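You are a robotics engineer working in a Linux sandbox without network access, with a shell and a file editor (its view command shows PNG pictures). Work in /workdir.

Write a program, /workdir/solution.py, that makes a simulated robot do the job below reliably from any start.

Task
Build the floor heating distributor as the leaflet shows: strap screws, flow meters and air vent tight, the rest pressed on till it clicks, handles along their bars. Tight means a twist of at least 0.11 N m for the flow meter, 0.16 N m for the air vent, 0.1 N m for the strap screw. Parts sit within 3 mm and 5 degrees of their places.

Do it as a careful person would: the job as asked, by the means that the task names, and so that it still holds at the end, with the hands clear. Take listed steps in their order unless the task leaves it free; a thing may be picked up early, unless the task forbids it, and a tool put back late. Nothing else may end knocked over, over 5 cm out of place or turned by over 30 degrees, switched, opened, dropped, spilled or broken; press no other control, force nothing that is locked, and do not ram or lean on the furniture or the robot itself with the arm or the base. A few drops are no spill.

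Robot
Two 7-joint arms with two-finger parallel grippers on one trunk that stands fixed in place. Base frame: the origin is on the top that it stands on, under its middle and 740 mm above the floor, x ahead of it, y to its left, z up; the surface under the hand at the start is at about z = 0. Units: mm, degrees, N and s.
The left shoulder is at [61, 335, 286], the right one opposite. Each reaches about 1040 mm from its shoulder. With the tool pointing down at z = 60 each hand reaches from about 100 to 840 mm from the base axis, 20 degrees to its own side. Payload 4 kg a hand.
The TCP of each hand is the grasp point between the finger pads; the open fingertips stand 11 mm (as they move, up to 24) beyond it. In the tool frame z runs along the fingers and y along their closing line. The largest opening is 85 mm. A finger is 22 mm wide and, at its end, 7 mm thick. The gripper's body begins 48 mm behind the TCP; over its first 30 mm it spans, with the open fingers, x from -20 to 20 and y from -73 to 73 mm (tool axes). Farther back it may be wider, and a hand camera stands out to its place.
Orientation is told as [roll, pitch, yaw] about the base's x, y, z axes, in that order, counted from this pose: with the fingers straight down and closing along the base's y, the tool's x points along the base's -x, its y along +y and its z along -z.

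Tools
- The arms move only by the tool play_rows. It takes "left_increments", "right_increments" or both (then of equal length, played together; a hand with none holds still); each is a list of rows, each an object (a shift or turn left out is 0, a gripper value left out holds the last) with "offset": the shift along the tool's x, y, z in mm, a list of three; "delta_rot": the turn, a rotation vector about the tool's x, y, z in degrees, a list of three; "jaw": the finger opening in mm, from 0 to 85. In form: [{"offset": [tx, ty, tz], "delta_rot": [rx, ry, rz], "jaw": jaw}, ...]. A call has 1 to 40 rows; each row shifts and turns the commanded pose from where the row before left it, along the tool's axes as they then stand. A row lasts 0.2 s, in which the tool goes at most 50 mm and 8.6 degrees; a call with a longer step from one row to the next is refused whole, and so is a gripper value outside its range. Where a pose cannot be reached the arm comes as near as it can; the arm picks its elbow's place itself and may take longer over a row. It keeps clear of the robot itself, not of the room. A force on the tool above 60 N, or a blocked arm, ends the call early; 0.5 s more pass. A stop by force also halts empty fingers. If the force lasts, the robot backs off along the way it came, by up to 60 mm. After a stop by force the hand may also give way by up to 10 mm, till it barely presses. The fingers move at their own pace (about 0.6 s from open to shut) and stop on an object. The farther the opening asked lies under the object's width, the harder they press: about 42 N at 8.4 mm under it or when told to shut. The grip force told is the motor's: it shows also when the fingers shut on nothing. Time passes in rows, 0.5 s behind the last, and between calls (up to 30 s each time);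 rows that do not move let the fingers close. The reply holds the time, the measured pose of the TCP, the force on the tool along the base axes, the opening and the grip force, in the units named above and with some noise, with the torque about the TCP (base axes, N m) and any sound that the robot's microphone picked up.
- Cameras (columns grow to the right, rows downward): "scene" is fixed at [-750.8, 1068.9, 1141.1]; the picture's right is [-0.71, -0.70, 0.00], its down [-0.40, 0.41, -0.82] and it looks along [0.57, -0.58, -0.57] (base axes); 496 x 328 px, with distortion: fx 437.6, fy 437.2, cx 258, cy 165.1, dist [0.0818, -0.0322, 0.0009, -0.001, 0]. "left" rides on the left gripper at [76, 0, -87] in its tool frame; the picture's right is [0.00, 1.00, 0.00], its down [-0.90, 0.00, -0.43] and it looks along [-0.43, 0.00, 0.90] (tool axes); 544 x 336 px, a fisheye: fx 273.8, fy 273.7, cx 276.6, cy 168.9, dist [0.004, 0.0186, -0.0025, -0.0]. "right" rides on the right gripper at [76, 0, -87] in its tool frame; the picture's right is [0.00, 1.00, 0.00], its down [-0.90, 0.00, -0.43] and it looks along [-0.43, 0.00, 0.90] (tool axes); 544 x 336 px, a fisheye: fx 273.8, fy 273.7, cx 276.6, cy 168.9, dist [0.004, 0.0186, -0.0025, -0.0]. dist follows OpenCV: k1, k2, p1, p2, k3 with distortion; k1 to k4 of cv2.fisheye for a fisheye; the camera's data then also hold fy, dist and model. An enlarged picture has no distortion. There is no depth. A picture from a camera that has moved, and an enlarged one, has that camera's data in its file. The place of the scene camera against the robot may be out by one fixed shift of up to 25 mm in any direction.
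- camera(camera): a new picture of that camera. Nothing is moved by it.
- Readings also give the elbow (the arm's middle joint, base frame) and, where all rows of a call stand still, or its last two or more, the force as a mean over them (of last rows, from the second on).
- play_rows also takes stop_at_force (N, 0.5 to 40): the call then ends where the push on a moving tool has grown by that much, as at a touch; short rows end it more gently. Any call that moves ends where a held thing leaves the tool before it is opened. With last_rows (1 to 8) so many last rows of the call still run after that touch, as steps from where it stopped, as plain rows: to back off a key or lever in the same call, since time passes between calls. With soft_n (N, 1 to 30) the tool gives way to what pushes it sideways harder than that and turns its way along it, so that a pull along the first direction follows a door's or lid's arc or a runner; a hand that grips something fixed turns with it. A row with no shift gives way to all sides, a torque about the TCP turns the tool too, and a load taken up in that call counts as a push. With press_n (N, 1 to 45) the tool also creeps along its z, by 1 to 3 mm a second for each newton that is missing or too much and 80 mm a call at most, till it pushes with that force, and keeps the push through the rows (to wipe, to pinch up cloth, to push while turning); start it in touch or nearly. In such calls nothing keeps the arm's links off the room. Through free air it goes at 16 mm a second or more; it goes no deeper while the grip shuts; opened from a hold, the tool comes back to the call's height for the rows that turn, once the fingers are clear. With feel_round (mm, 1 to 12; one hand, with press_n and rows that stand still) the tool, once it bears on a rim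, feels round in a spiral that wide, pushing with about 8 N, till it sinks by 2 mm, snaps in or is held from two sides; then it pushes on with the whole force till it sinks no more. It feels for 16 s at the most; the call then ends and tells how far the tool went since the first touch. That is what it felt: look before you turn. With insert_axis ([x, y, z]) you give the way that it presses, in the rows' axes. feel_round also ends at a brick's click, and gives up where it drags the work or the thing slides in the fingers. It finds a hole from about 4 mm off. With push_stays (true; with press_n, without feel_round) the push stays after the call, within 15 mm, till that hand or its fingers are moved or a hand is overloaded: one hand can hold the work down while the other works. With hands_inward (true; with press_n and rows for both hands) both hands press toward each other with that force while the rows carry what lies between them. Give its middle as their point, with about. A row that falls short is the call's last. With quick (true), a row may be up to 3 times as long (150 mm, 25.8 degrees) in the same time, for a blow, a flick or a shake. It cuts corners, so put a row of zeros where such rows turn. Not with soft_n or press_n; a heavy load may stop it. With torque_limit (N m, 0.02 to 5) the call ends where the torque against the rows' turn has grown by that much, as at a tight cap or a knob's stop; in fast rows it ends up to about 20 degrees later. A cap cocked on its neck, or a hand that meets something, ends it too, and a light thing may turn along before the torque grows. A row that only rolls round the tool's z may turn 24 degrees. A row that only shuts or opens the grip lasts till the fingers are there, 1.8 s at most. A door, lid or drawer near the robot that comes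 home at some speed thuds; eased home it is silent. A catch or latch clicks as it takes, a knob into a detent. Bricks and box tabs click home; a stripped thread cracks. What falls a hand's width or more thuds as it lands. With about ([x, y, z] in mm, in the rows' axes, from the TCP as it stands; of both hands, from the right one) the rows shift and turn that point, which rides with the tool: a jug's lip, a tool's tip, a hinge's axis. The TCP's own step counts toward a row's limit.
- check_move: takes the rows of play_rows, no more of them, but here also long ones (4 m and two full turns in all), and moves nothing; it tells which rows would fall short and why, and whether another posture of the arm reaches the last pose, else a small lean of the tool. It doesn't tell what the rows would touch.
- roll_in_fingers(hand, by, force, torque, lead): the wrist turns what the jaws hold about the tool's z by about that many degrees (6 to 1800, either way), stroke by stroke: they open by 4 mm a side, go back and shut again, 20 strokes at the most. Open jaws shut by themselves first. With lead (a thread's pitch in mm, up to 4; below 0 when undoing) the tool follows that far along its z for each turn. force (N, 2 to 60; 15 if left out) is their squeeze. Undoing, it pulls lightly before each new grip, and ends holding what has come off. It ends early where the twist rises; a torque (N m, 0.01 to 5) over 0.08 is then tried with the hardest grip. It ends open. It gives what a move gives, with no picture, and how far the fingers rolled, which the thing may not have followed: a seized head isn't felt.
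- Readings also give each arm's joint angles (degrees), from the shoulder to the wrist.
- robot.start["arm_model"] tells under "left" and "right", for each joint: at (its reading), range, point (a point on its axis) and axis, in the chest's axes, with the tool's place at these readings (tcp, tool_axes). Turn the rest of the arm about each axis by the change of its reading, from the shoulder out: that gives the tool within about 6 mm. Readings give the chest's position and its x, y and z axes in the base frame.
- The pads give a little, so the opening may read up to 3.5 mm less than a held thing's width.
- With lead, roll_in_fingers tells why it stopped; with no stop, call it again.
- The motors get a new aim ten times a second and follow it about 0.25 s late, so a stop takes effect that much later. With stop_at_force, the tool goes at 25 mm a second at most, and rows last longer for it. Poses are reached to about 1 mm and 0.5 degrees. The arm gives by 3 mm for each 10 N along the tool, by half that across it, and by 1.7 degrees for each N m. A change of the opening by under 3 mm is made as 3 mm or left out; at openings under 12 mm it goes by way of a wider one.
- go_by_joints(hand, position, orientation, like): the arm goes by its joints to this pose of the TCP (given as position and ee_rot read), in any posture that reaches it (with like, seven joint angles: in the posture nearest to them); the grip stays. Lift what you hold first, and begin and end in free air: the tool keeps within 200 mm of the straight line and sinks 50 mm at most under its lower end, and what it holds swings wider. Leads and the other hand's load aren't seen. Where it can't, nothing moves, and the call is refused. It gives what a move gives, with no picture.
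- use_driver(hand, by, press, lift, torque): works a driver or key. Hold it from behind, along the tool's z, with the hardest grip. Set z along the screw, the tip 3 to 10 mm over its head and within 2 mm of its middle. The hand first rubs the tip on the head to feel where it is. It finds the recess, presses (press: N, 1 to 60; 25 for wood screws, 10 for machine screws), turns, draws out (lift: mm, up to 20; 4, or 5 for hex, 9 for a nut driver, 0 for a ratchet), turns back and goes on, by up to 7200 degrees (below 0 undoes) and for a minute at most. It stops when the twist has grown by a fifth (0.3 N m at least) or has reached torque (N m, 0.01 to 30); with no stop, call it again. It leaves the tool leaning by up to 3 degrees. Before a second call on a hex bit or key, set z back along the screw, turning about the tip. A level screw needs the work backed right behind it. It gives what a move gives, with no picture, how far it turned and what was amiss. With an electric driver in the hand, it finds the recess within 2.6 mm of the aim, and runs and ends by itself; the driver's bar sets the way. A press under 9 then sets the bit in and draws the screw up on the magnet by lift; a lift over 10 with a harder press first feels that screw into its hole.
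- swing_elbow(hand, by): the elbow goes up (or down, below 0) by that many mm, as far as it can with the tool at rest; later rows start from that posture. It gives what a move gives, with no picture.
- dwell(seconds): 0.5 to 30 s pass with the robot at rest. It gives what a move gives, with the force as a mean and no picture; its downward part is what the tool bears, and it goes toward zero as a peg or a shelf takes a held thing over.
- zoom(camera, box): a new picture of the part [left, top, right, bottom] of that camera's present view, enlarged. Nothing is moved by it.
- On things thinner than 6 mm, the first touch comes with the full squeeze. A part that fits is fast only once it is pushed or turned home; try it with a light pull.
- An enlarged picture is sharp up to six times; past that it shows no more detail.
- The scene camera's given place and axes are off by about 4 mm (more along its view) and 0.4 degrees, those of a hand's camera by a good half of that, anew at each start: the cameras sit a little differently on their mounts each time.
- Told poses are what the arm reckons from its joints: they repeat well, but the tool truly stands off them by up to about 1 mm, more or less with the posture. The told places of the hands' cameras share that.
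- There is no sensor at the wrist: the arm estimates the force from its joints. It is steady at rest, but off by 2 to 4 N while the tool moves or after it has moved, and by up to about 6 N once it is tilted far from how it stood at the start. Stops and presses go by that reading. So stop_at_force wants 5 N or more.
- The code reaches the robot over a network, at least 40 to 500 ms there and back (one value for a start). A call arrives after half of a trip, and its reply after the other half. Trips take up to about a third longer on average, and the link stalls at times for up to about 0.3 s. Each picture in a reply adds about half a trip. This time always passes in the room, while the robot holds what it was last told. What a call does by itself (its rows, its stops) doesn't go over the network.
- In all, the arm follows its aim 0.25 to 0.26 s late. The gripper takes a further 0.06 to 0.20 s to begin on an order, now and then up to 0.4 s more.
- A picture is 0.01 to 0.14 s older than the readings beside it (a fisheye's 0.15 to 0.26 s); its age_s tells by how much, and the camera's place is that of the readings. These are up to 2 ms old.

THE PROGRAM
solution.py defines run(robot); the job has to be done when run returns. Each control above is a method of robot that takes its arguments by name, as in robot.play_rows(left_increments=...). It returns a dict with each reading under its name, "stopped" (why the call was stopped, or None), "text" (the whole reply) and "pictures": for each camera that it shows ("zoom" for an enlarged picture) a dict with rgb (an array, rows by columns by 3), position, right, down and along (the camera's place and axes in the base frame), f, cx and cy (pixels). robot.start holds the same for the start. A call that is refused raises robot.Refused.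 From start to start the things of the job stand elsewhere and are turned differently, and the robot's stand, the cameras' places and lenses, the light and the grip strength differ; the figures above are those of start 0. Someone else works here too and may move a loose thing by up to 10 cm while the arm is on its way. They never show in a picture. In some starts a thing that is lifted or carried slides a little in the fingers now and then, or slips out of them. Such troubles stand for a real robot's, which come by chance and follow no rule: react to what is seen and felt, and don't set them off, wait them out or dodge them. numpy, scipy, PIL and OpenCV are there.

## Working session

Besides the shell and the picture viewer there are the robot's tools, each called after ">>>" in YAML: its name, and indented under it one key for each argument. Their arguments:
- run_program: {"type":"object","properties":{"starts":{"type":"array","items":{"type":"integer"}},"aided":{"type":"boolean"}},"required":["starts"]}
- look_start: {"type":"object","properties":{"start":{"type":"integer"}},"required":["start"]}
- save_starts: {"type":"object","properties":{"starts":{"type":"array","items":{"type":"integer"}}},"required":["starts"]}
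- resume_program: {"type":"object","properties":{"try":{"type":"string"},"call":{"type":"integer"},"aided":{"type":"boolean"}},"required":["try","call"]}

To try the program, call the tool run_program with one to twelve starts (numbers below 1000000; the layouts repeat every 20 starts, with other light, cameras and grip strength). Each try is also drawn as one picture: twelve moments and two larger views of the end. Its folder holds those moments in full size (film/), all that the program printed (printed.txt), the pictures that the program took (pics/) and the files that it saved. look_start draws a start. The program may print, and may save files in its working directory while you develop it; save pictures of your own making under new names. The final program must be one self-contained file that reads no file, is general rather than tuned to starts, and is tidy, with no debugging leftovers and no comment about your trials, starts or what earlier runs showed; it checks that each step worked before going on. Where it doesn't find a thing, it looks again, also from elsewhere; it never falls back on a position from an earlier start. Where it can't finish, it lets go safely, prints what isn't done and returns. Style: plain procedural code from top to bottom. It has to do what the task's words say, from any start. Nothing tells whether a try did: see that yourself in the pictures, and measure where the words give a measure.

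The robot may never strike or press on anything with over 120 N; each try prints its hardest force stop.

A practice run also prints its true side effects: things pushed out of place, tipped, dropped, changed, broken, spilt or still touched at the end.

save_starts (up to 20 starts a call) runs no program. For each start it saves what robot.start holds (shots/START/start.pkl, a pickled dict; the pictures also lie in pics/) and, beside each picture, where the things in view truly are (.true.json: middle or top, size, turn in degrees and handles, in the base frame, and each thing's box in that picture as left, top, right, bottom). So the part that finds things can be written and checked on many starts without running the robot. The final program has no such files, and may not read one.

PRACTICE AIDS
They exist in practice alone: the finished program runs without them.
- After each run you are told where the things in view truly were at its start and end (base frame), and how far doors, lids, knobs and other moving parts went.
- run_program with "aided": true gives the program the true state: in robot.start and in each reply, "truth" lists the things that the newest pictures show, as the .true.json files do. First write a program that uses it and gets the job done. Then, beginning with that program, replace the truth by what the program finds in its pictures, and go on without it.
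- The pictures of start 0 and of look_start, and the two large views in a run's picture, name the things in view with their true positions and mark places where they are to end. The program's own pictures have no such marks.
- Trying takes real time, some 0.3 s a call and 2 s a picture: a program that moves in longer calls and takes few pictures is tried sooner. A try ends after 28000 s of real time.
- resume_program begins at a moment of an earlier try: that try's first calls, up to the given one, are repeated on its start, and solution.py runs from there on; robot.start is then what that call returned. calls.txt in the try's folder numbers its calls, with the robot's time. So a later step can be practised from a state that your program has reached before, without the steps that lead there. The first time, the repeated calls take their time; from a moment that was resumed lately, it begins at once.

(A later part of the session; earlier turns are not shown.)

View /workdir/tmp/scenes.png

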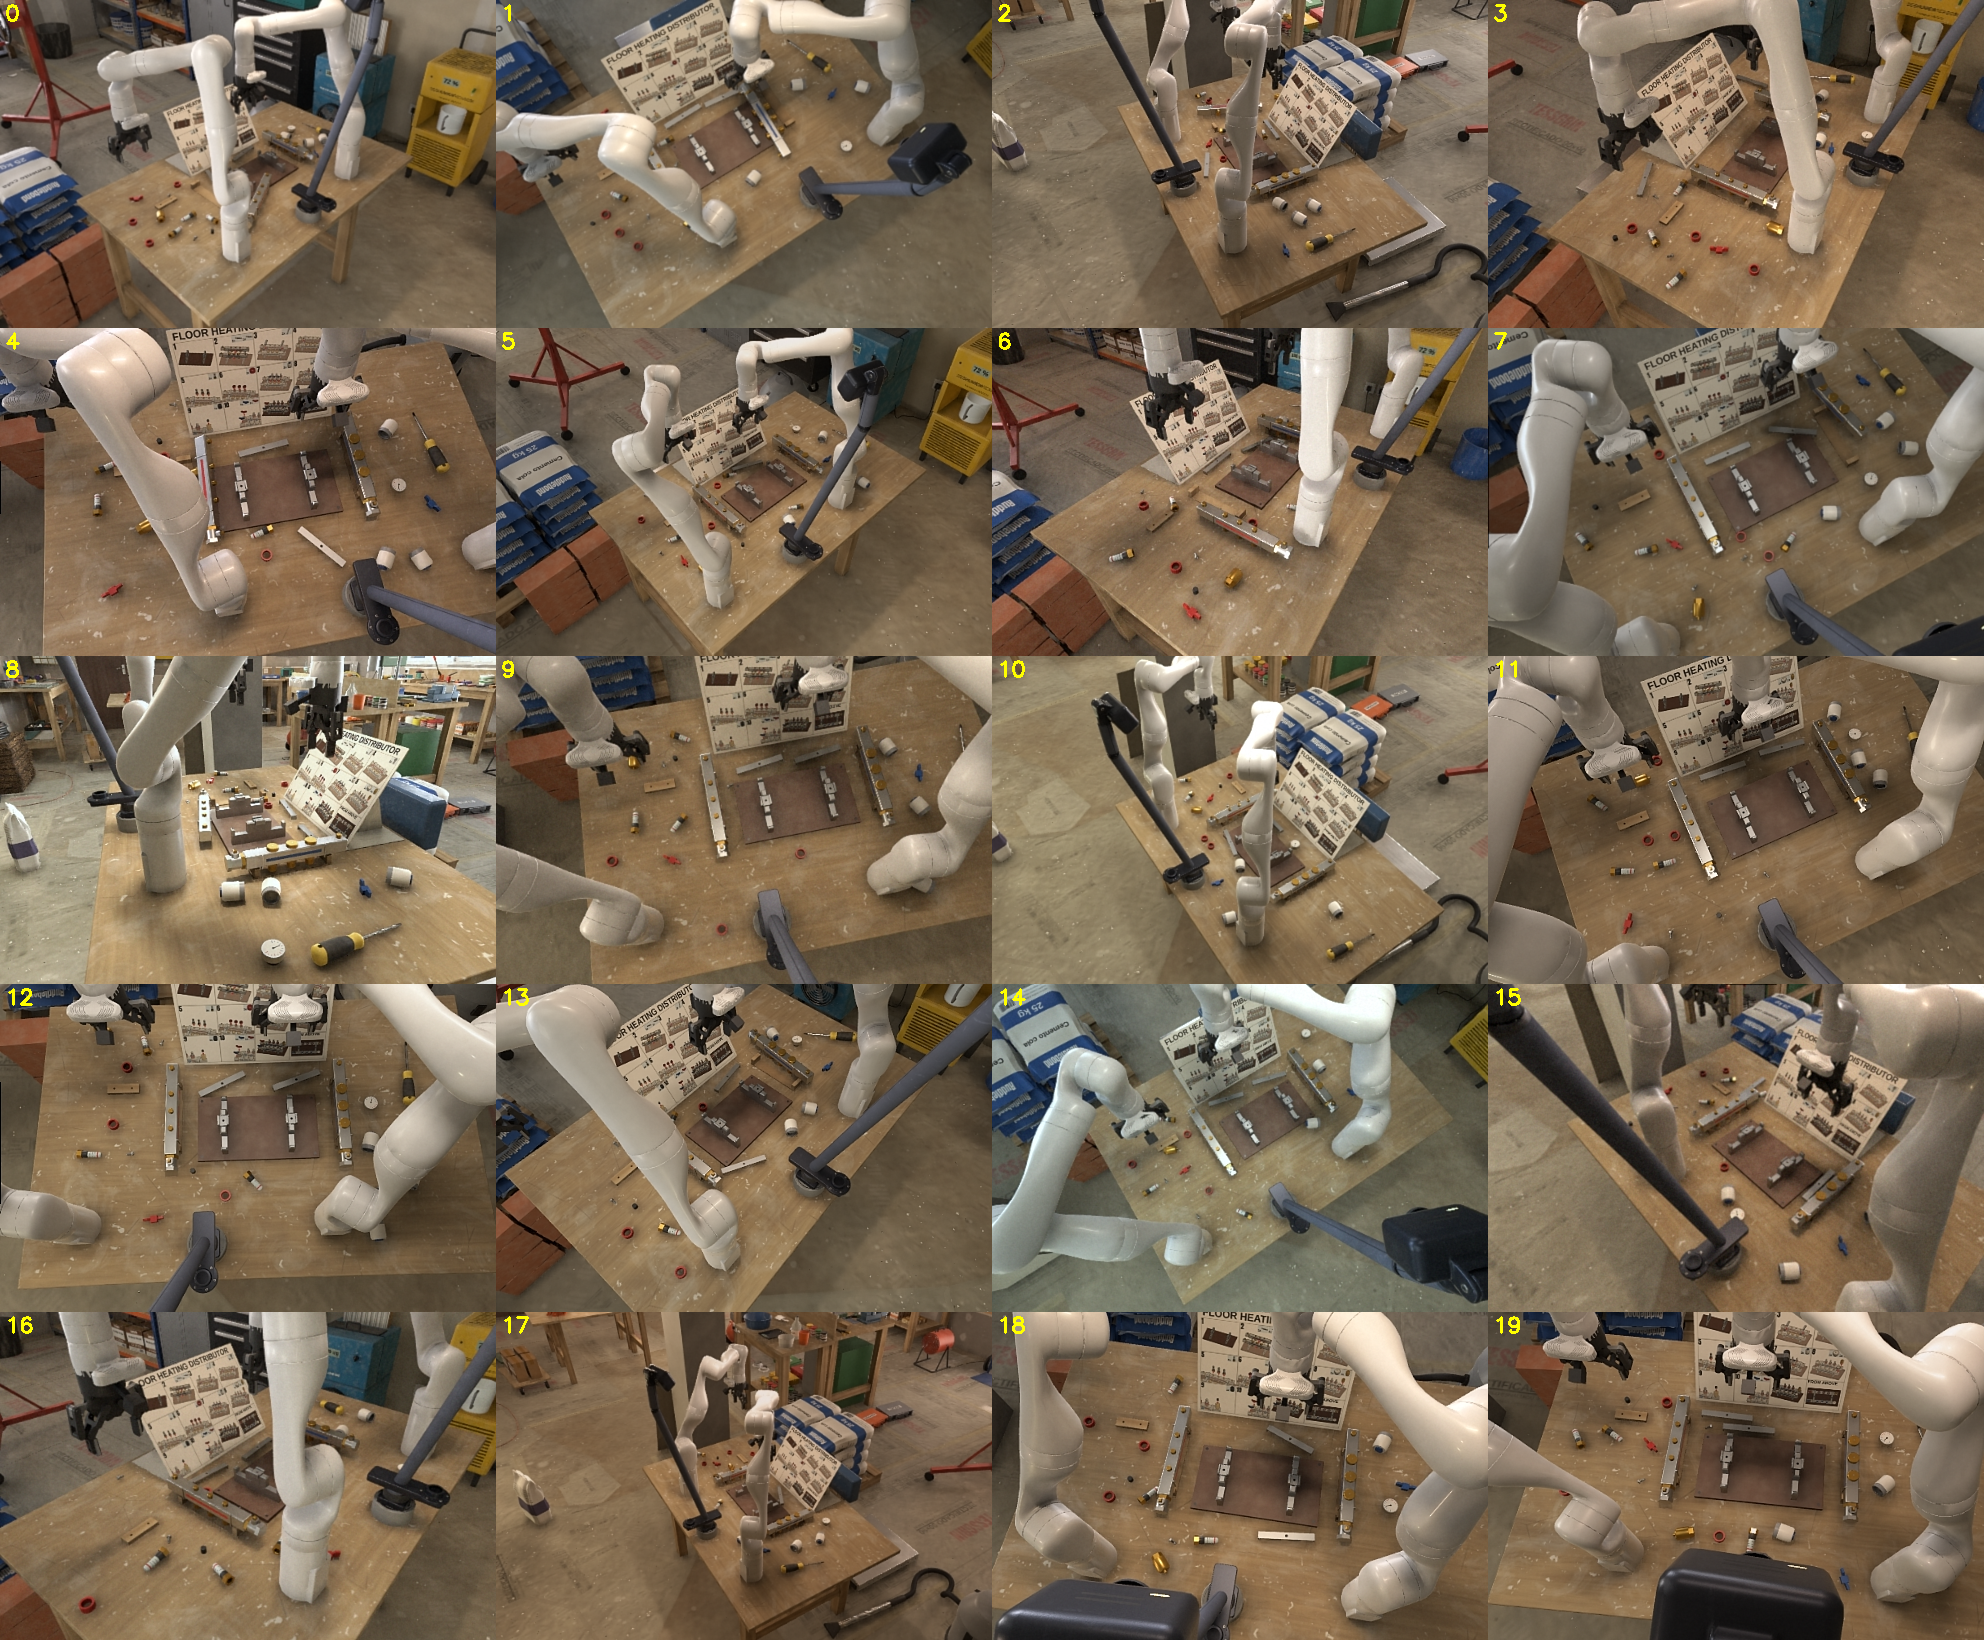

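```bash
cd /workdir; cat > lib0.py <<'EOF'
import numpy as np, cv2, pickle
from scipy.spatial.transform import Rotation as Rot
R0=np.diag([-1.,1,-1])
def rpy(r,p,y): return Rot.from_euler('xyz',[r,p,y],degrees=True).as_matrix()@R0
class S: pass
def pose(rd,h): return np.array(rd[h+'_position'],float), rpy(*rd[h+'_ee_rot'])
def rows_to(p0,Ra,p1,Rb,step=40,astep=8,jaw=None):
    rv=Rot.from_matrix(Ra.T@Rb).as_rotvec(degrees=True)
    n=max(1,int(np.ceil(np.linalg.norm(p1-p0)/step)),int(np.ceil(np.linalg.norm(rv)/astep)))
    rows=[];R=Ra
    for i in range(n):
        r={'offset':(R.T@((p1-p0)/n)).tolist(),'delta_rot':(rv/n).tolist()}
        if jaw is not None: r['jaw']=jaw
        rows.append(r); R=R@Rot.from_rotvec(rv/n,degrees=True).as_matrix()
    return rows
def move(robot,h,p,R,jaw=None,**kw):
    p0,Ra=pose(S.rd,h)
    rows=rows_to(p0,Ra,np.array(p,float),R,jaw=jaw)
    for i in range(0,len(rows),40):
        S.rd=robot.play_rows(**{h+'_increments':rows[i:i+40]},**kw)
    return S.rd
EOF
cat lib0.py > solution.py; cat >> solution.py <<'EOF'
def run(robot):
    S.rd=robot.start
    r=move(robot,'right',[400,-35,300],rpy(0,-15,0))
    print(r['text'], r.keys(), r['pictures'].keys())
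    r=robot.camera(camera='right')
    print(r['text'])
    for j in range(3):
        for i in range(3):
            r=robot.zoom(camera='right',box=[140+i*90,110+j*55,140+i*90+110,110+j*55+70])
    print(r['text'], {k:v for k,v in r['pictures']['zoom'].items() if k!='rgb'}, r['pictures']['zoom']['rgb'].shape)
EOF
```

```text
(no output)
```

>>> run_program:
  starts: [0]

```text
start 0: the program ran to its end; ended at 4 s after 11 calls; force stops 0; side effects: none; picture: runs/003_start0/film.png
truly, at the start (base frame, mm): flow bar middle [175.0, 99.0, 36.0], turned -61.0 degrees; return bar middle [346.0, -275.0, 42.0], turned 0.0 degrees; bracket strap middle [428.0, 118.0, 8.0], turned -110.0 degrees; bracket strap middle [482.0, -115.0, 8.0], turned 8.0 degrees; flow meter middle [241.0, 284.0, 10.0], turned -1.0 degrees; flow meter middle [315.0, 339.0, 10.0], turned 84.0 degrees; flow meter middle [283.0, 422.0, 10.0], turned -78.0 degrees; lock ring middle [444.0, 500.0, 8.0], turned -90.0 degrees; lock ring middle [306.0, 520.0, 8.0], turned -89.0 degrees; lock ring middle [512.0, 243.0, 8.0], turned -26.0 degrees; valve actuator middle [433.0, -357.0, 20.0], turned 13.0 degrees; valve actuator middle [314.0, -391.0, 20.0], turned -123.0 degrees; valve actuator middle [285.0, -467.0, 20.0], turned -40.0 degrees; red valve handle middle [553.0, 415.0, 11.0], turned 56.0 degrees; blue valve handle middle [235.0, -347.0, 11.0], turned 152.0 degrees; strap screw middle [210.0, 392.0, 4.0], turned 113.0 degrees
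truly, at the end (base frame, mm): flow bar middle [175.0, 99.0, 36.0], turned -61.0 degrees; return bar middle [346.0, -275.0, 42.0], turned 0.0 degrees; bracket strap middle [428.0, 118.0, 8.0], turned -110.0 degrees; bracket strap middle [482.0, -115.0, 8.0], turned 8.0 degrees; flow meter middle [241.0, 284.0, 10.0], turned -1.0 degrees; flow meter middle [315.0, 339.0, 10.0], turned 84.0 degrees; flow meter middle [283.0, 422.0, 10.0], turned -78.0 degrees; lock ring middle [444.0, 500.0, 8.0], turned -90.0 degrees; lock ring middle [306.0, 520.0, 8.0], turned -89.0 degrees; lock ring middle [512.0, 243.0, 8.0], turned -26.0 degrees; valve actuator middle [433.0, -357.0, 20.0], turned 13.0 degrees; valve actuator middle [314.0, -391.0, 20.0], turned -123.0 degrees; valve actuator middle [285.0, -467.0, 20.0], turned -40.0 degrees; red valve handle middle [553.0, 415.0, 11.0], turned 56.0 degrees; blue valve handle middle [235.0, -347.0, 11.0], turned 152.0 degrees; strap screw middle [210.0, 392.0, 4.0], turned 113.0 degrees
time: 1.0
left_position: [402.3, 468.2, 319.3]
left_ee_rot: [-0.1, 0.0, 0.0]
left_ft_force: [-0.1, -0.1, 0.1]
left_wrist_torque: [0.02, -0.04, 0.01]
left_grip_width: 85.2
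left_gripper_force: 0.1
left_joint angles: [10.2, 9.4, 38.8, 95.7, -6.1, 77.1, -150.5]
left_elbow: [133.1, 323.9, 700.2]
right_position: [400.1, -35.6, 300.4]
right_ee_rot: [0.1, -14.7, -0.3]
right_ft_force: [0.6, -0.5, -0.6]
right_wrist_torque: [-0.04, 0.02, 0.26]
right_grip_width: 85.2
right_gripper_force: 0.0
right_joint angles: [43.9, 13.2, -5.4, 94.7, 13.7, 63.0, 125.4]
right_elbow: [132.1, -268.2, 695.9]
right joints allow a turn about the tool's z of: [360.0, -50.0]
chest position: [-0.1, -0.0, 285.9]
chest axes: [[1.0, 0.0, 0.0], [0.0, 1.0, 0.0], [0.0, 0.0, 1.0]] dict_keys(['stopped', 'text', 'time', 'left_position', 'left_ee_rot', 'left_ft_force', 'left_wrist_torque', 'left_grip_width', 'left_gripper_force', 'left_joint angles', 'left_elbow', 'right_position', 'right_ee_rot', 'right_ft_force', 'right_wrist_torque', 'right_grip_width', 'right_gripper_force', 'right_joint angles', 'right_elbow', "right joints allow a turn about the tool's z of", 'chest position', 'chest axes', 'pictures']) dict_keys([])
taken
3.88 times; it has an f, cx and cy of its own {'position': array([303.8, -35.3, 365. ]), 'right': array([0.0023, 1.    , 0.0014]), 'down': array([ 0.7633, -0.0027,  0.6461]), 'along': array([ 6.461e-01, -5.000e-04, -7.633e-01]), 'f': 1062.8, 'cx': -172.1, 'cy': -112.2, 'age_s': 0.182} (544, 544, 3)
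```

```bash
cd /workdir; ls -R runs/003_start0; cat runs/003_start0/calls.txt
```

```text
runs/003_start0:
calls.txt
film
film.png
pics
printed.txt
solution.py

runs/003_start0/film:
00_0s.png
01_0s.png
02_0s.png
03_0s.png
04_0s.png
05_0s.png
06_4s.png
07_4s.png
08_4s.png
09_4s.png
10_4s.png
11_4s.png

runs/003_start0/pics:
000_left.json
000_left.png
000_right.json
000_right.png
000_scene.json
000_scene.png
002_right.json
002_right.png
003_zoom.json
003_zoom.png
004_zoom.json
004_zoom.png
005_zoom.json
005_zoom.png
006_zoom.json
006_zoom.png
007_zoom.json
007_zoom.png
008_zoom.json
008_zoom.png
009_zoom.json
009_zoom.png
010_zoom.json
010_zoom.png
011_zoom.json
011_zoom.png
1 1.0 s play_rows
2 1.2 s camera
3 1.5 s zoom
4 1.9 s zoom
5 2.1 s zoom
6 2.5 s zoom
7 2.8 s zoom
8 3.0 s zoom
9 3.4 s zoom
10 3.7 s zoom
11 4.0 s zoom
```

View /workdir/runs/003_start0/film.png

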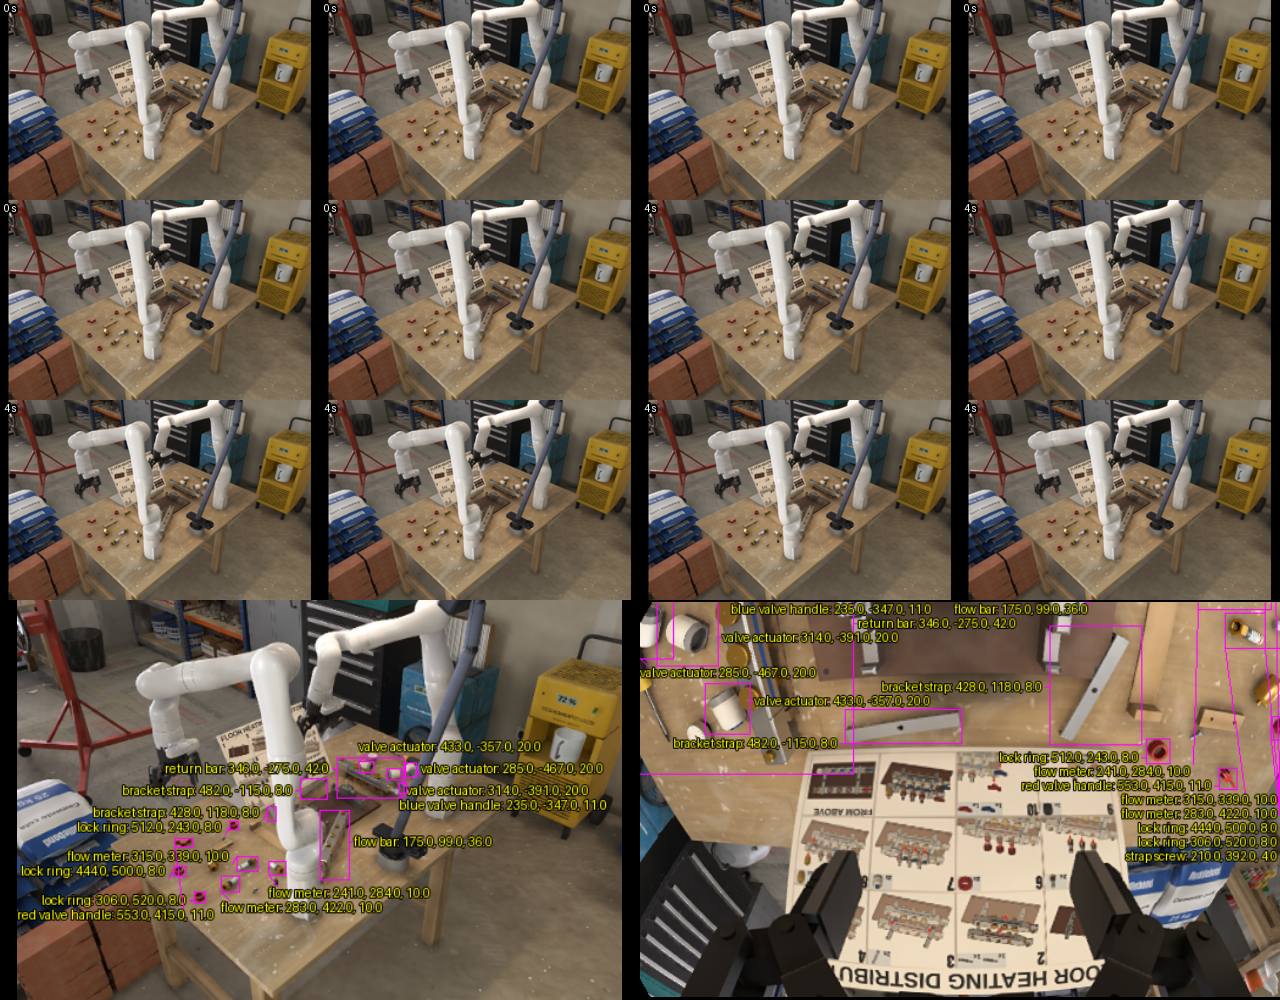

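```bash
cd /workdir; cat lib0.py > solution.py; cat >> solution.py <<'EOF'
def run(robot):
    S.rd=robot.start
    r=move(robot,'right',[430,-35,310],rpy(0,-40,0))
    r=robot.camera(camera='right')
    for j in range(3):
        for i in range(4):
            r=robot.zoom(camera='right',box=[130+i*68,25+j*62,130+i*68+90,25+j*62+90])
EOF
```

```text
(no output)
```

>>> run_program:
  starts: [0]

```text
start 0: the program ran to its end; ended at 6 s after 14 calls; force stops 0; side effects: none; picture: runs/004_start0/film.png
truly, at the start (base frame, mm): flow bar middle [175.0, 99.0, 36.0], turned -61.0 degrees; return bar middle [346.0, -275.0, 42.0], turned 0.0 degrees; bracket strap middle [428.0, 118.0, 8.0], turned -110.0 degrees; bracket strap middle [482.0, -115.0, 8.0], turned 8.0 degrees; flow meter middle [241.0, 284.0, 10.0], turned -1.0 degrees; flow meter middle [315.0, 339.0, 10.0], turned 84.0 degrees; flow meter middle [283.0, 422.0, 10.0], turned -78.0 degrees; lock ring middle [444.0, 500.0, 8.0], turned -90.0 degrees; lock ring middle [306.0, 520.0, 8.0], turned -89.0 degrees; lock ring middle [512.0, 243.0, 8.0], turned -26.0 degrees; valve actuator middle [433.0, -357.0, 20.0], turned 13.0 degrees; valve actuator middle [314.0, -391.0, 20.0], turned -123.0 degrees; valve actuator middle [285.0, -467.0, 20.0], turned -40.0 degrees; red valve handle middle [553.0, 415.0, 11.0], turned 56.0 degrees; blue valve handle middle [235.0, -347.0, 11.0], turned 152.0 degrees; strap screw middle [210.0, 392.0, 4.0], turned 113.0 degrees
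truly, at the end (base frame, mm): flow bar middle [175.0, 99.0, 36.0], turned -61.0 degrees; return bar middle [346.0, -275.0, 42.0], turned 0.0 degrees; bracket strap middle [428.0, 118.0, 8.0], turned -110.0 degrees; bracket strap middle [482.0, -115.0, 8.0], turned 8.0 degrees; flow meter middle [241.0, 284.0, 10.0], turned -1.0 degrees; flow meter middle [315.0, 339.0, 10.0], turned 84.0 degrees; flow meter middle [283.0, 422.0, 10.0], turned -78.0 degrees; lock ring middle [444.0, 500.0, 8.0], turned -90.0 degrees; lock ring middle [306.0, 520.0, 8.0], turned -89.0 degrees; lock ring middle [512.0, 243.0, 8.0], turned -26.0 degrees; valve actuator middle [433.0, -357.0, 20.0], turned 13.0 degrees; valve actuator middle [314.0, -391.0, 20.0], turned -123.0 degrees; valve actuator middle [285.0, -467.0, 20.0], turned -40.0 degrees; red valve handle middle [553.0, 415.0, 11.0], turned 56.0 degrees; blue valve handle middle [235.0, -347.0, 11.0], turned 152.0 degrees; strap screw middle [210.0, 392.0, 4.0], turned 113.0 degrees
```

```bash
cd /workdir; python3 -c "
import cv2,numpy as np
d='runs/004_start0/pics/'
a=cv2.imread(d+'002_right.png')[::-1,::-1]
cv2.imwrite('tmp/a.png',cv2.resize(a,None,fx=2,fy=2))
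ims=[cv2.imread(d+f'{i:03d}_zoom.png') for i in range(3,15)]
M=np.vstack([np.hstack(ims[r*4:r*4+4]) for r in range(3)])[::-1,::-1]
cv2.imwrite('tmp/b.png',M)
"
```

```text
[ WARN:0@0.148] global loadsave.cpp:275 findDecoder imread_('runs/004_start0/pics/014_zoom.png'): can't open/read file: check file path/integrity
Traceback (most recent call last):
  File "<string>", line 7, in <module>
    M=np.vstack([np.hstack(ims[r*4:r*4+4]) for r in range(3)])[::-1,::-1]
                 ~~~~~~~~~^^^^^^^^^^^^^^^^
ValueError: all the input arrays must have same number of dimensions, but the array at index 0 has 3 dimension(s) and the array at index 3 has 1 dimension(s)
```

View /workdir/tmp/a.png

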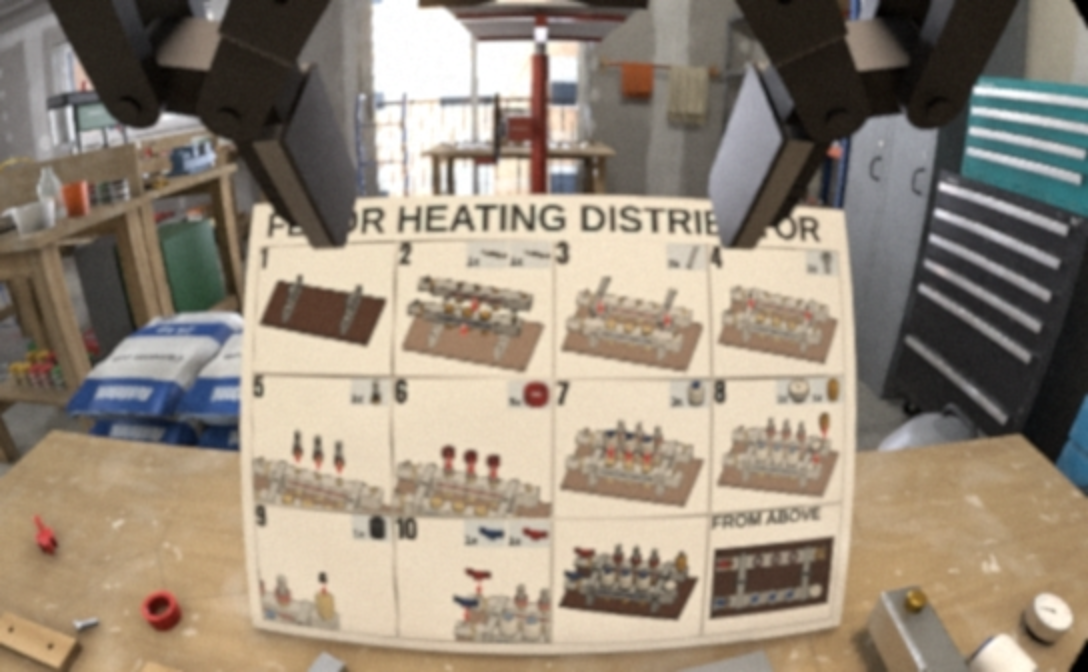

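View /workdir/tmp/b.png

```text
The path /workdir/tmp/b.png does not exist. Please provide a valid path.
```

```bash
cd /workdir; ls runs/004_start0/pics/; python3 -c "
import cv2,numpy as np,glob
d='runs/004_start0/pics/'
fs=sorted(glob.glob(d+'*_zoom.png'))
ims=[cv2.imread(f) for f in fs]
while len(ims)<12: ims.append(ims[0]*0)
M=np.vstack([np.hstack(ims[r*4:r*4+4]) for r in range(3)])[::-1,::-1]
cv2.imwrite('tmp/b.png',M)
"
```

```text
000_left.json
000_left.png
000_right.json
000_right.png
000_scene.json
000_scene.png
002_right.json
002_right.png
003_zoom.json
003_zoom.png
004_zoom.json
004_zoom.png
005_zoom.json
005_zoom.png
006_zoom.json
006_zoom.png
007_zoom.json
007_zoom.png
008_zoom.json
008_zoom.png
009_zoom.json
009_zoom.png
010_zoom.json
010_zoom.png
011_zoom.json
011_zoom.png
012_zoom.json
012_zoom.png
013_zoom.json
013_zoom.png
015_zoom.json
015_zoom.png
```

View /workdir/tmp/b.png

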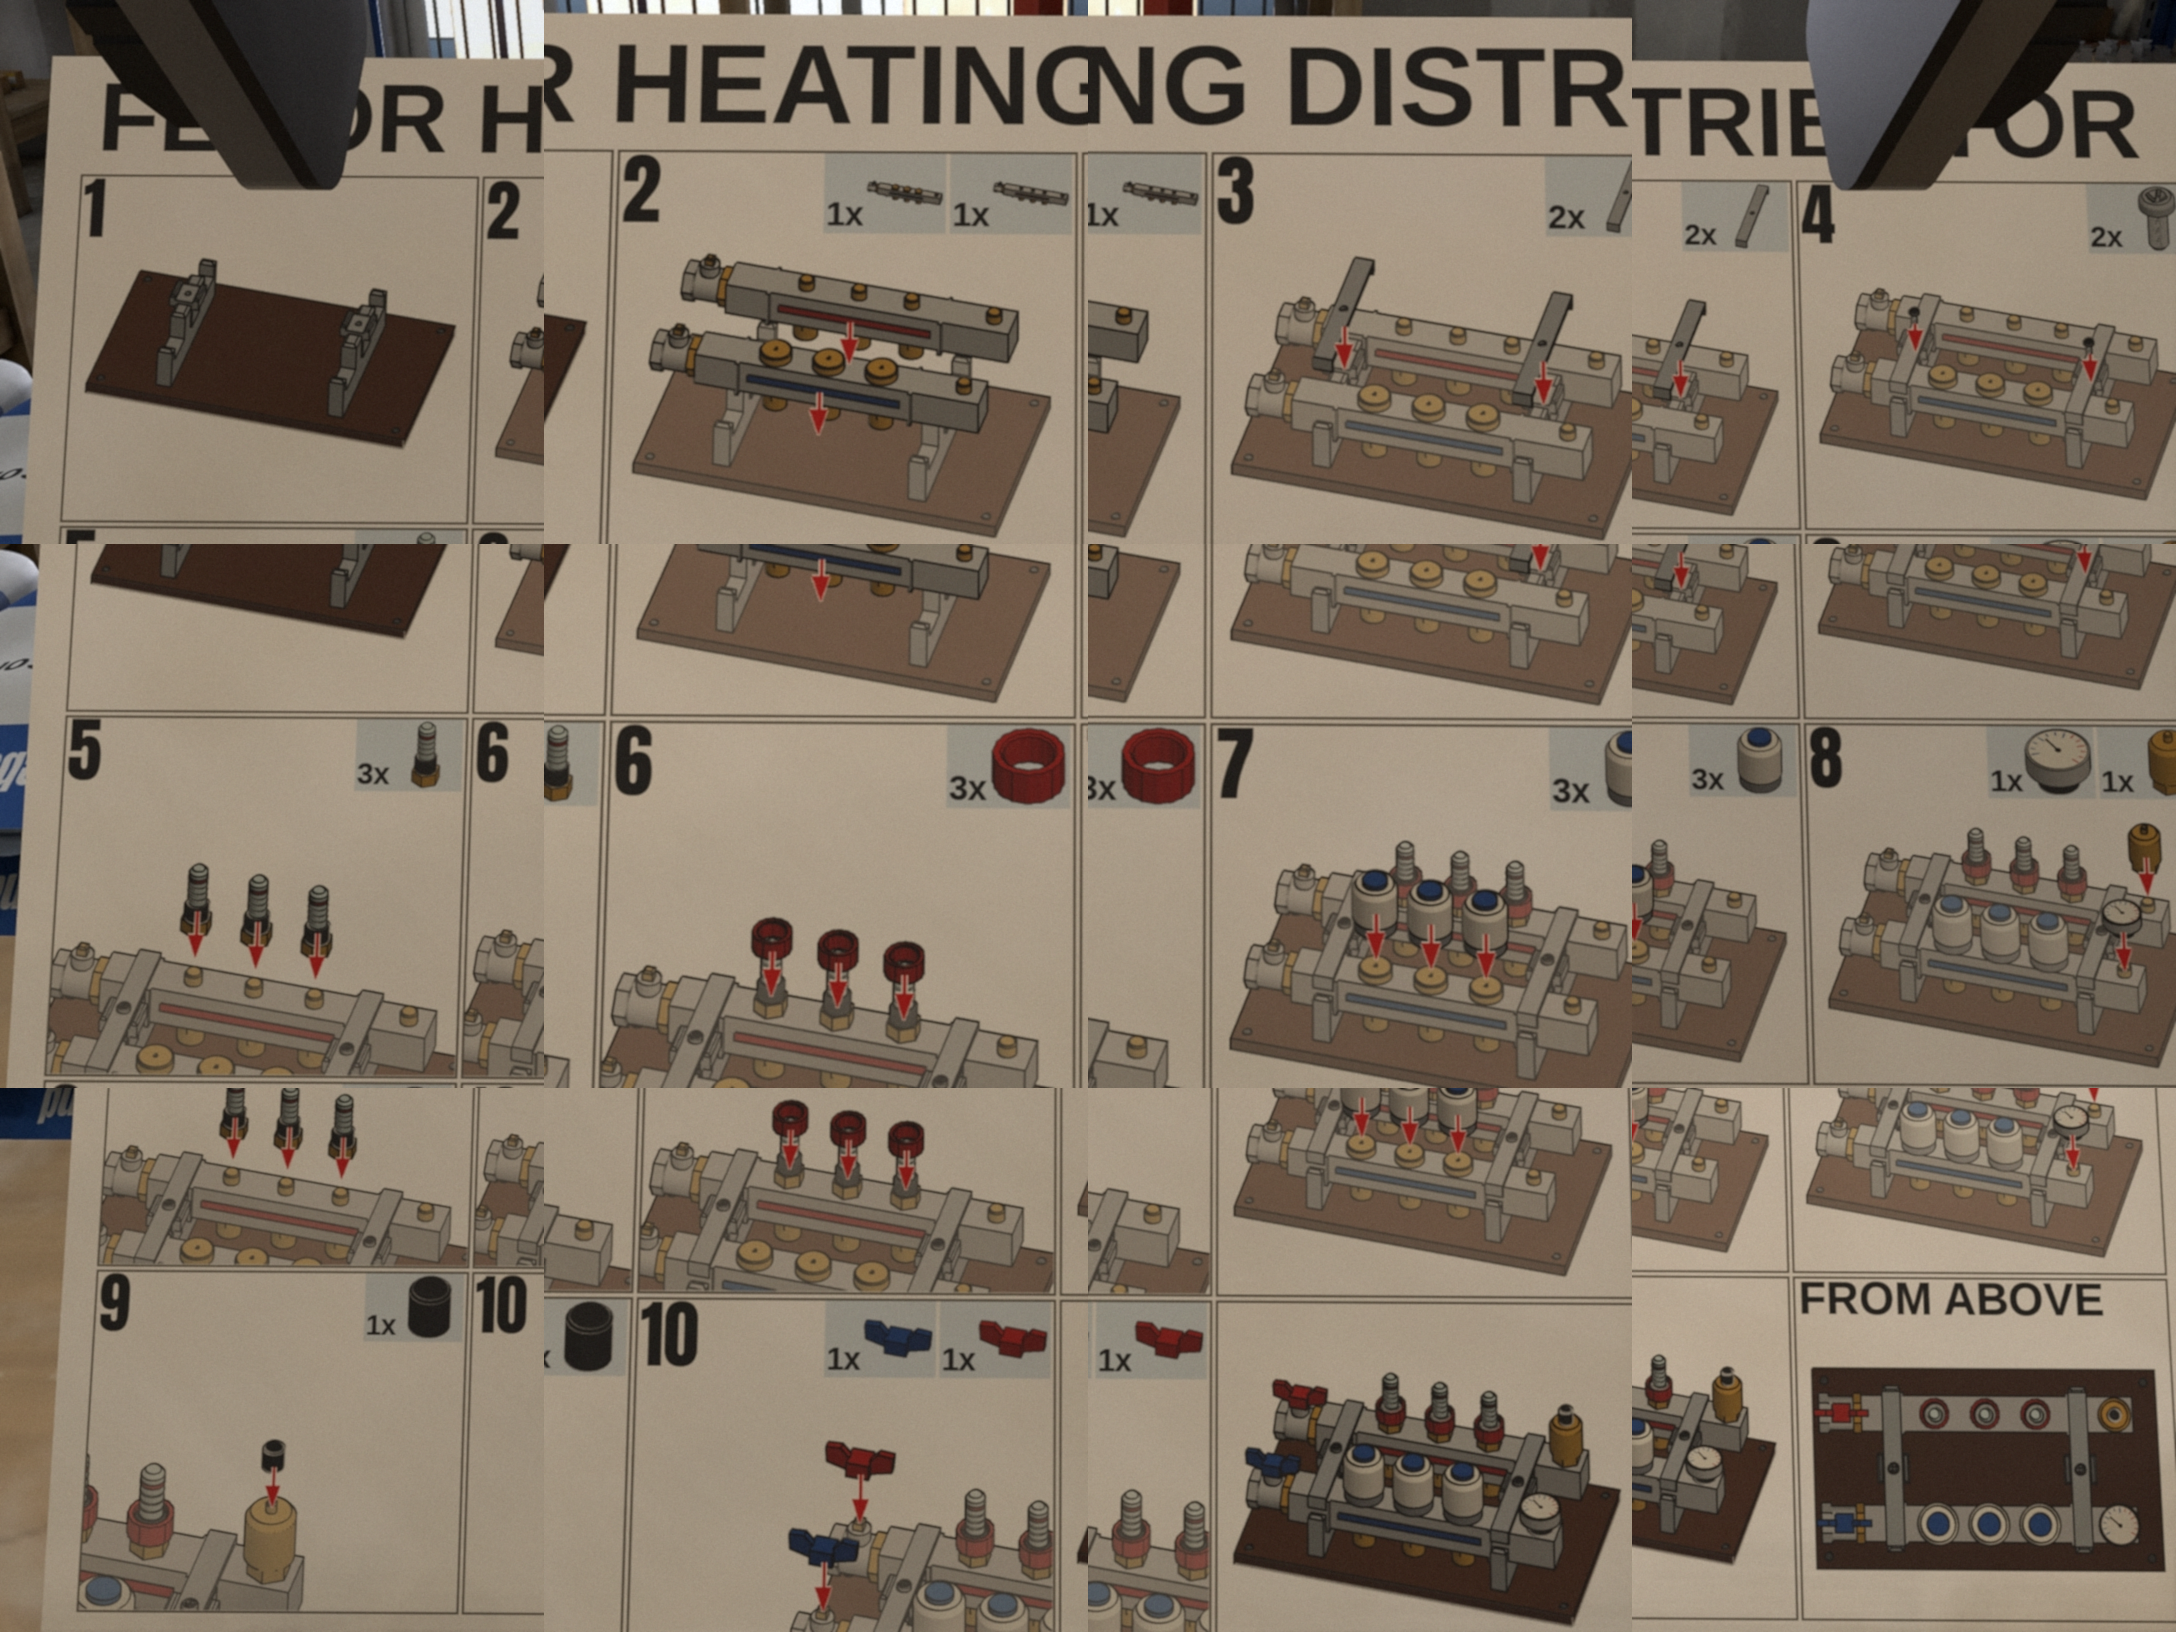

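```bash
cd /workdir
cat >> lib0.py <<'EOF'
CAMP=np.array([76.,0,-87]); CAMR=np.array([[0,1.,0],[-0.9026,0,-0.4305],[-0.4305,0,0.9026]]).T
def project(pic,P):
    P=np.atleast_2d(P)-np.array(pic['position']); A=np.array([pic['right'],pic['down'],pic['along']]); q=P@A.T
    if pic.get('model')=='fisheye':
        r=np.hypot(q[:,0],q[:,1]); th=np.arctan2(r,q[:,2]); k=pic['dist']
        td=th*(1+k[0]*th**2+k[1]*th**4+k[2]*th**6+k[3]*th**8); s=td/np.maximum(r,1e-9)
        return np.c_[pic['cx']+pic['f']*q[:,0]*s,pic['cy']+pic['fy']*q[:,1]*s]
    return np.c_[pic['cx']+pic['f']*q[:,0]/q[:,2],pic['cy']+pic['f']*q[:,1]/q[:,2]]
def look(robot,h,T,d,yaw,tilt,sizes):
    # tilt: view direction's lean from straight down
    R=rpy(0,25.5-tilt,yaw); al=R@CAMR[:,2]
    p=np.array(T,float)-al*d-R@CAMP
    p0,Ra=pose(S.rd,h)
    move(robot,h,[p0[0],p0[1],max(p0[2],200)],Ra)
    move(robot,h,[p[0],p[1],max(p[2],200)],R)
    move(robot,h,p,R)
    print(h,T,np.round(p),S.rd[h+'_position'],S.rd['stopped'])
    robot.dwell(seconds=0.5)
    out=[]
    for s in sizes:
        w=s/d*273.8/2
        out.append(robot.zoom(camera=h,box=[276.6-w,168.9-w,276.6+w,168.9+w])['pictures']['zoom'])
    return out
EOF
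cat lib0.py > solution.py; cat >> solution.py <<'EOF'
def run(robot):
    S.rd=robot.start
    look(robot,'right',[346,-120,40],220,0,0,[170])
    look(robot,'right',[346,40,40],220,0,0,[170])
    look(robot,'right',[346,40,40],220,90,60,[170])
    look(robot,'right',[346,-120,40],220,0,55,[150])
    look(robot,'right',[270,-275,40],220,0,0,[170])
    look(robot,'right',[420,-275,40],220,0,0,[170])
    look(robot,'right',[270,-275,40],220,-90,55,[170])
    look(robot,'right',[420,-275,40],220,-90,55,[170])
    look(robot,'right',[482,-115,8],220,0,0,[170])
    look(robot,'right',[482,-115,8],250,0,50,[170])
    look(robot,'right',[314,-391,20],180,0,0,[90])
    look(robot,'right',[235,-347,11],180,0,0,[90])
    look(robot,'right',[480,-450,11],180,0,0,[170])
    look(robot,'left',[315,339,10],180,0,0,[90])
    look(robot,'left',[370,405,10],180,0,0,[90])
    look(robot,'left',[444,500,8],180,0,30,[60])
    look(robot,'left',[470,320,8],180,0,20,[130])
    look(robot,'left',[553,415,11],180,0,50,[80])
    look(robot,'left',[210,392,4],180,90,0,[50,170])
EOF
```

```text
(no output)
```

>>> run_program:
  starts: [0]

```text
start 0: the program ran to its end; ended at 120 s after 96 calls; force stops 0; side effects: none; picture: runs/005_start0/film.png
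truly, at the start (base frame, mm): flow bar middle [175.0, 99.0, 36.0], turned -61.0 degrees; return bar middle [346.0, -275.0, 42.0], turned 0.0 degrees; bracket strap middle [428.0, 118.0, 8.0], turned -110.0 degrees; bracket strap middle [482.0, -115.0, 8.0], turned 8.0 degrees; flow meter middle [241.0, 284.0, 10.0], turned -1.0 degrees; flow meter middle [315.0, 339.0, 10.0], turned 84.0 degrees; flow meter middle [283.0, 422.0, 10.0], turned -78.0 degrees; lock ring middle [444.0, 500.0, 8.0], turned -90.0 degrees; lock ring middle [306.0, 520.0, 8.0], turned -89.0 degrees; lock ring middle [512.0, 243.0, 8.0], turned -26.0 degrees; valve actuator middle [433.0, -357.0, 20.0], turned 13.0 degrees; valve actuator middle [314.0, -391.0, 20.0], turned -123.0 degrees; valve actuator middle [285.0, -467.0, 20.0], turned -40.0 degrees; red valve handle middle [553.0, 415.0, 11.0], turned 56.0 degrees; blue valve handle middle [235.0, -347.0, 11.0], turned 152.0 degrees; strap screw middle [210.0, 392.0, 4.0], turned 113.0 degrees
truly, at the end (base frame, mm): flow bar middle [175.0, 99.0, 36.0], turned -61.0 degrees; return bar middle [346.0, -275.0, 42.0], turned 0.0 degrees; bracket strap middle [428.0, 118.0, 8.0], turned -110.0 degrees; bracket strap middle [482.0, -115.0, 8.0], turned 8.0 degrees; flow meter middle [241.0, 284.0, 10.0], turned -1.0 degrees; flow meter middle [315.0, 339.0, 10.0], turned 84.0 degrees; flow meter middle [283.0, 422.0, 10.0], turned -78.0 degrees; lock ring middle [444.0, 500.0, 8.0], turned -90.0 degrees; lock ring middle [306.0, 520.0, 8.0], turned -89.0 degrees; lock ring middle [512.0, 243.0, 8.0], turned -26.0 degrees; valve actuator middle [433.0, -357.0, 20.0], turned 13.0 degrees; valve actuator middle [314.0, -391.0,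 20.0], turned -123.0 degrees; valve actuator middle [285.0, -467.0, 20.0], turned -40.0 degrees; red valve handle middle [553.0, 415.0, 11.0], turned 56.0 degrees; blue valve handle middle [235.0, -347.0, 11.0], turned 152.0 degrees; strap screw middle [210.0, 392.0, 4.0], turned 113.0 degrees
right [346, -120, 40] [ 377. -120.  149.] [378.0, -120.4, 149.1] None
right [346, 40, 40] [377.  40. 149.] [377.1, 40.2, 148.2] None
right [346, 40, 40] [346. -39. 121.] [345.8, -37.2, 121.7] None
right [346, -120, 40] [ 275. -120.  128.] [275.9, -120.4, 128.4] None
right [270, -275, 40] [ 301. -275.  149.] [301.5, -274.8, 148.9] None
right [420, -275, 40] [ 451. -275.  149.] [450.5, -274.1, 148.3] None
right [270, -275, 40] [ 270. -204.  128.] [269.7, -204.1, 127.6] None
right [420, -275, 40] [ 420. -204.  128.] [419.8, -203.6, 127.6] None
right [482, -115, 8] [ 513. -115.  117.] [513.6, -115.0, 116.1] None
right [482, -115, 8] [ 396. -115.  121.] [395.7, -115.1, 121.5] None
right [314, -391, 20] [ 345. -391.   89.] [344.9, -391.3, 88.1] None
right [235, -347, 11] [ 266. -347.   80.] [265.4, -346.4, 79.5] None
right [480, -450, 11] [ 511. -450.   80.] [511.7, -449.9, 80.1] None
left [315, 339, 10] [346. 339.  79.] [346.6, 338.6, 79.1] None
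left [370, 405, 10] [401. 405.  79.] [401.0, 405.1, 78.5] None
left [444, 500, 8] [437. 500.  83.] [436.4, 499.1, 82.5] None
left [470, 320, 8] [476. 320.  83.] [476.2, 318.8, 83.8] None
left [553, 415, 11] [520. 415.  79.] [519.4, 414.3, 77.9] None
left [210, 392, 4] [210. 423.  73.] [210.3, 423.0, 71.7] None
```

```bash
cd /workdir; cat > mont.py <<'EOF'
import cv2,numpy as np,glob,sys,os
def mont(fs,out,cols=4,size=None,gain=1.0):
    ims=[]
    for f in fs:
        im=cv2.imread(f)
        if size: 
            s=size/max(im.shape[:2]); im=cv2.resize(im,None,fx=s,fy=s,interpolation=cv2.INTER_AREA)
        im=np.clip(im*gain,0,255).astype(np.uint8)
        cv2.putText(im,os.path.basename(f)[:-4],(4,14),0,0.45,(0,255,255),1)
        ims.append(im)
    H=max(i.shape[0] for i in ims);W=max(i.shape[1] for i in ims)
    rows=(len(ims)+cols-1)//cols
    M=np.zeros((rows*H,cols*W,3),np.uint8)
    for k,i in enumerate(ims): M[k//cols*H:k//cols*H+i.shape[0],k%cols*W:k%cols*W+i.shape[1]]=i
    cv2.imwrite(out,M)
if __name__=='__main__':
    a=sys.argv
    mont(a[4:],a[1],int(a[2]),int(a[3]) or None)
EOF
fs=($(ls runs/005_start0/pics/*zoom.png)); echo ${#fs[@]}; python3 mont.py tmp/a.png 4 0 ${fs[@]:0:8}; python3 mont.py tmp/b.png 4 0 ${fs[@]:8:12}
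```

```text
20
```

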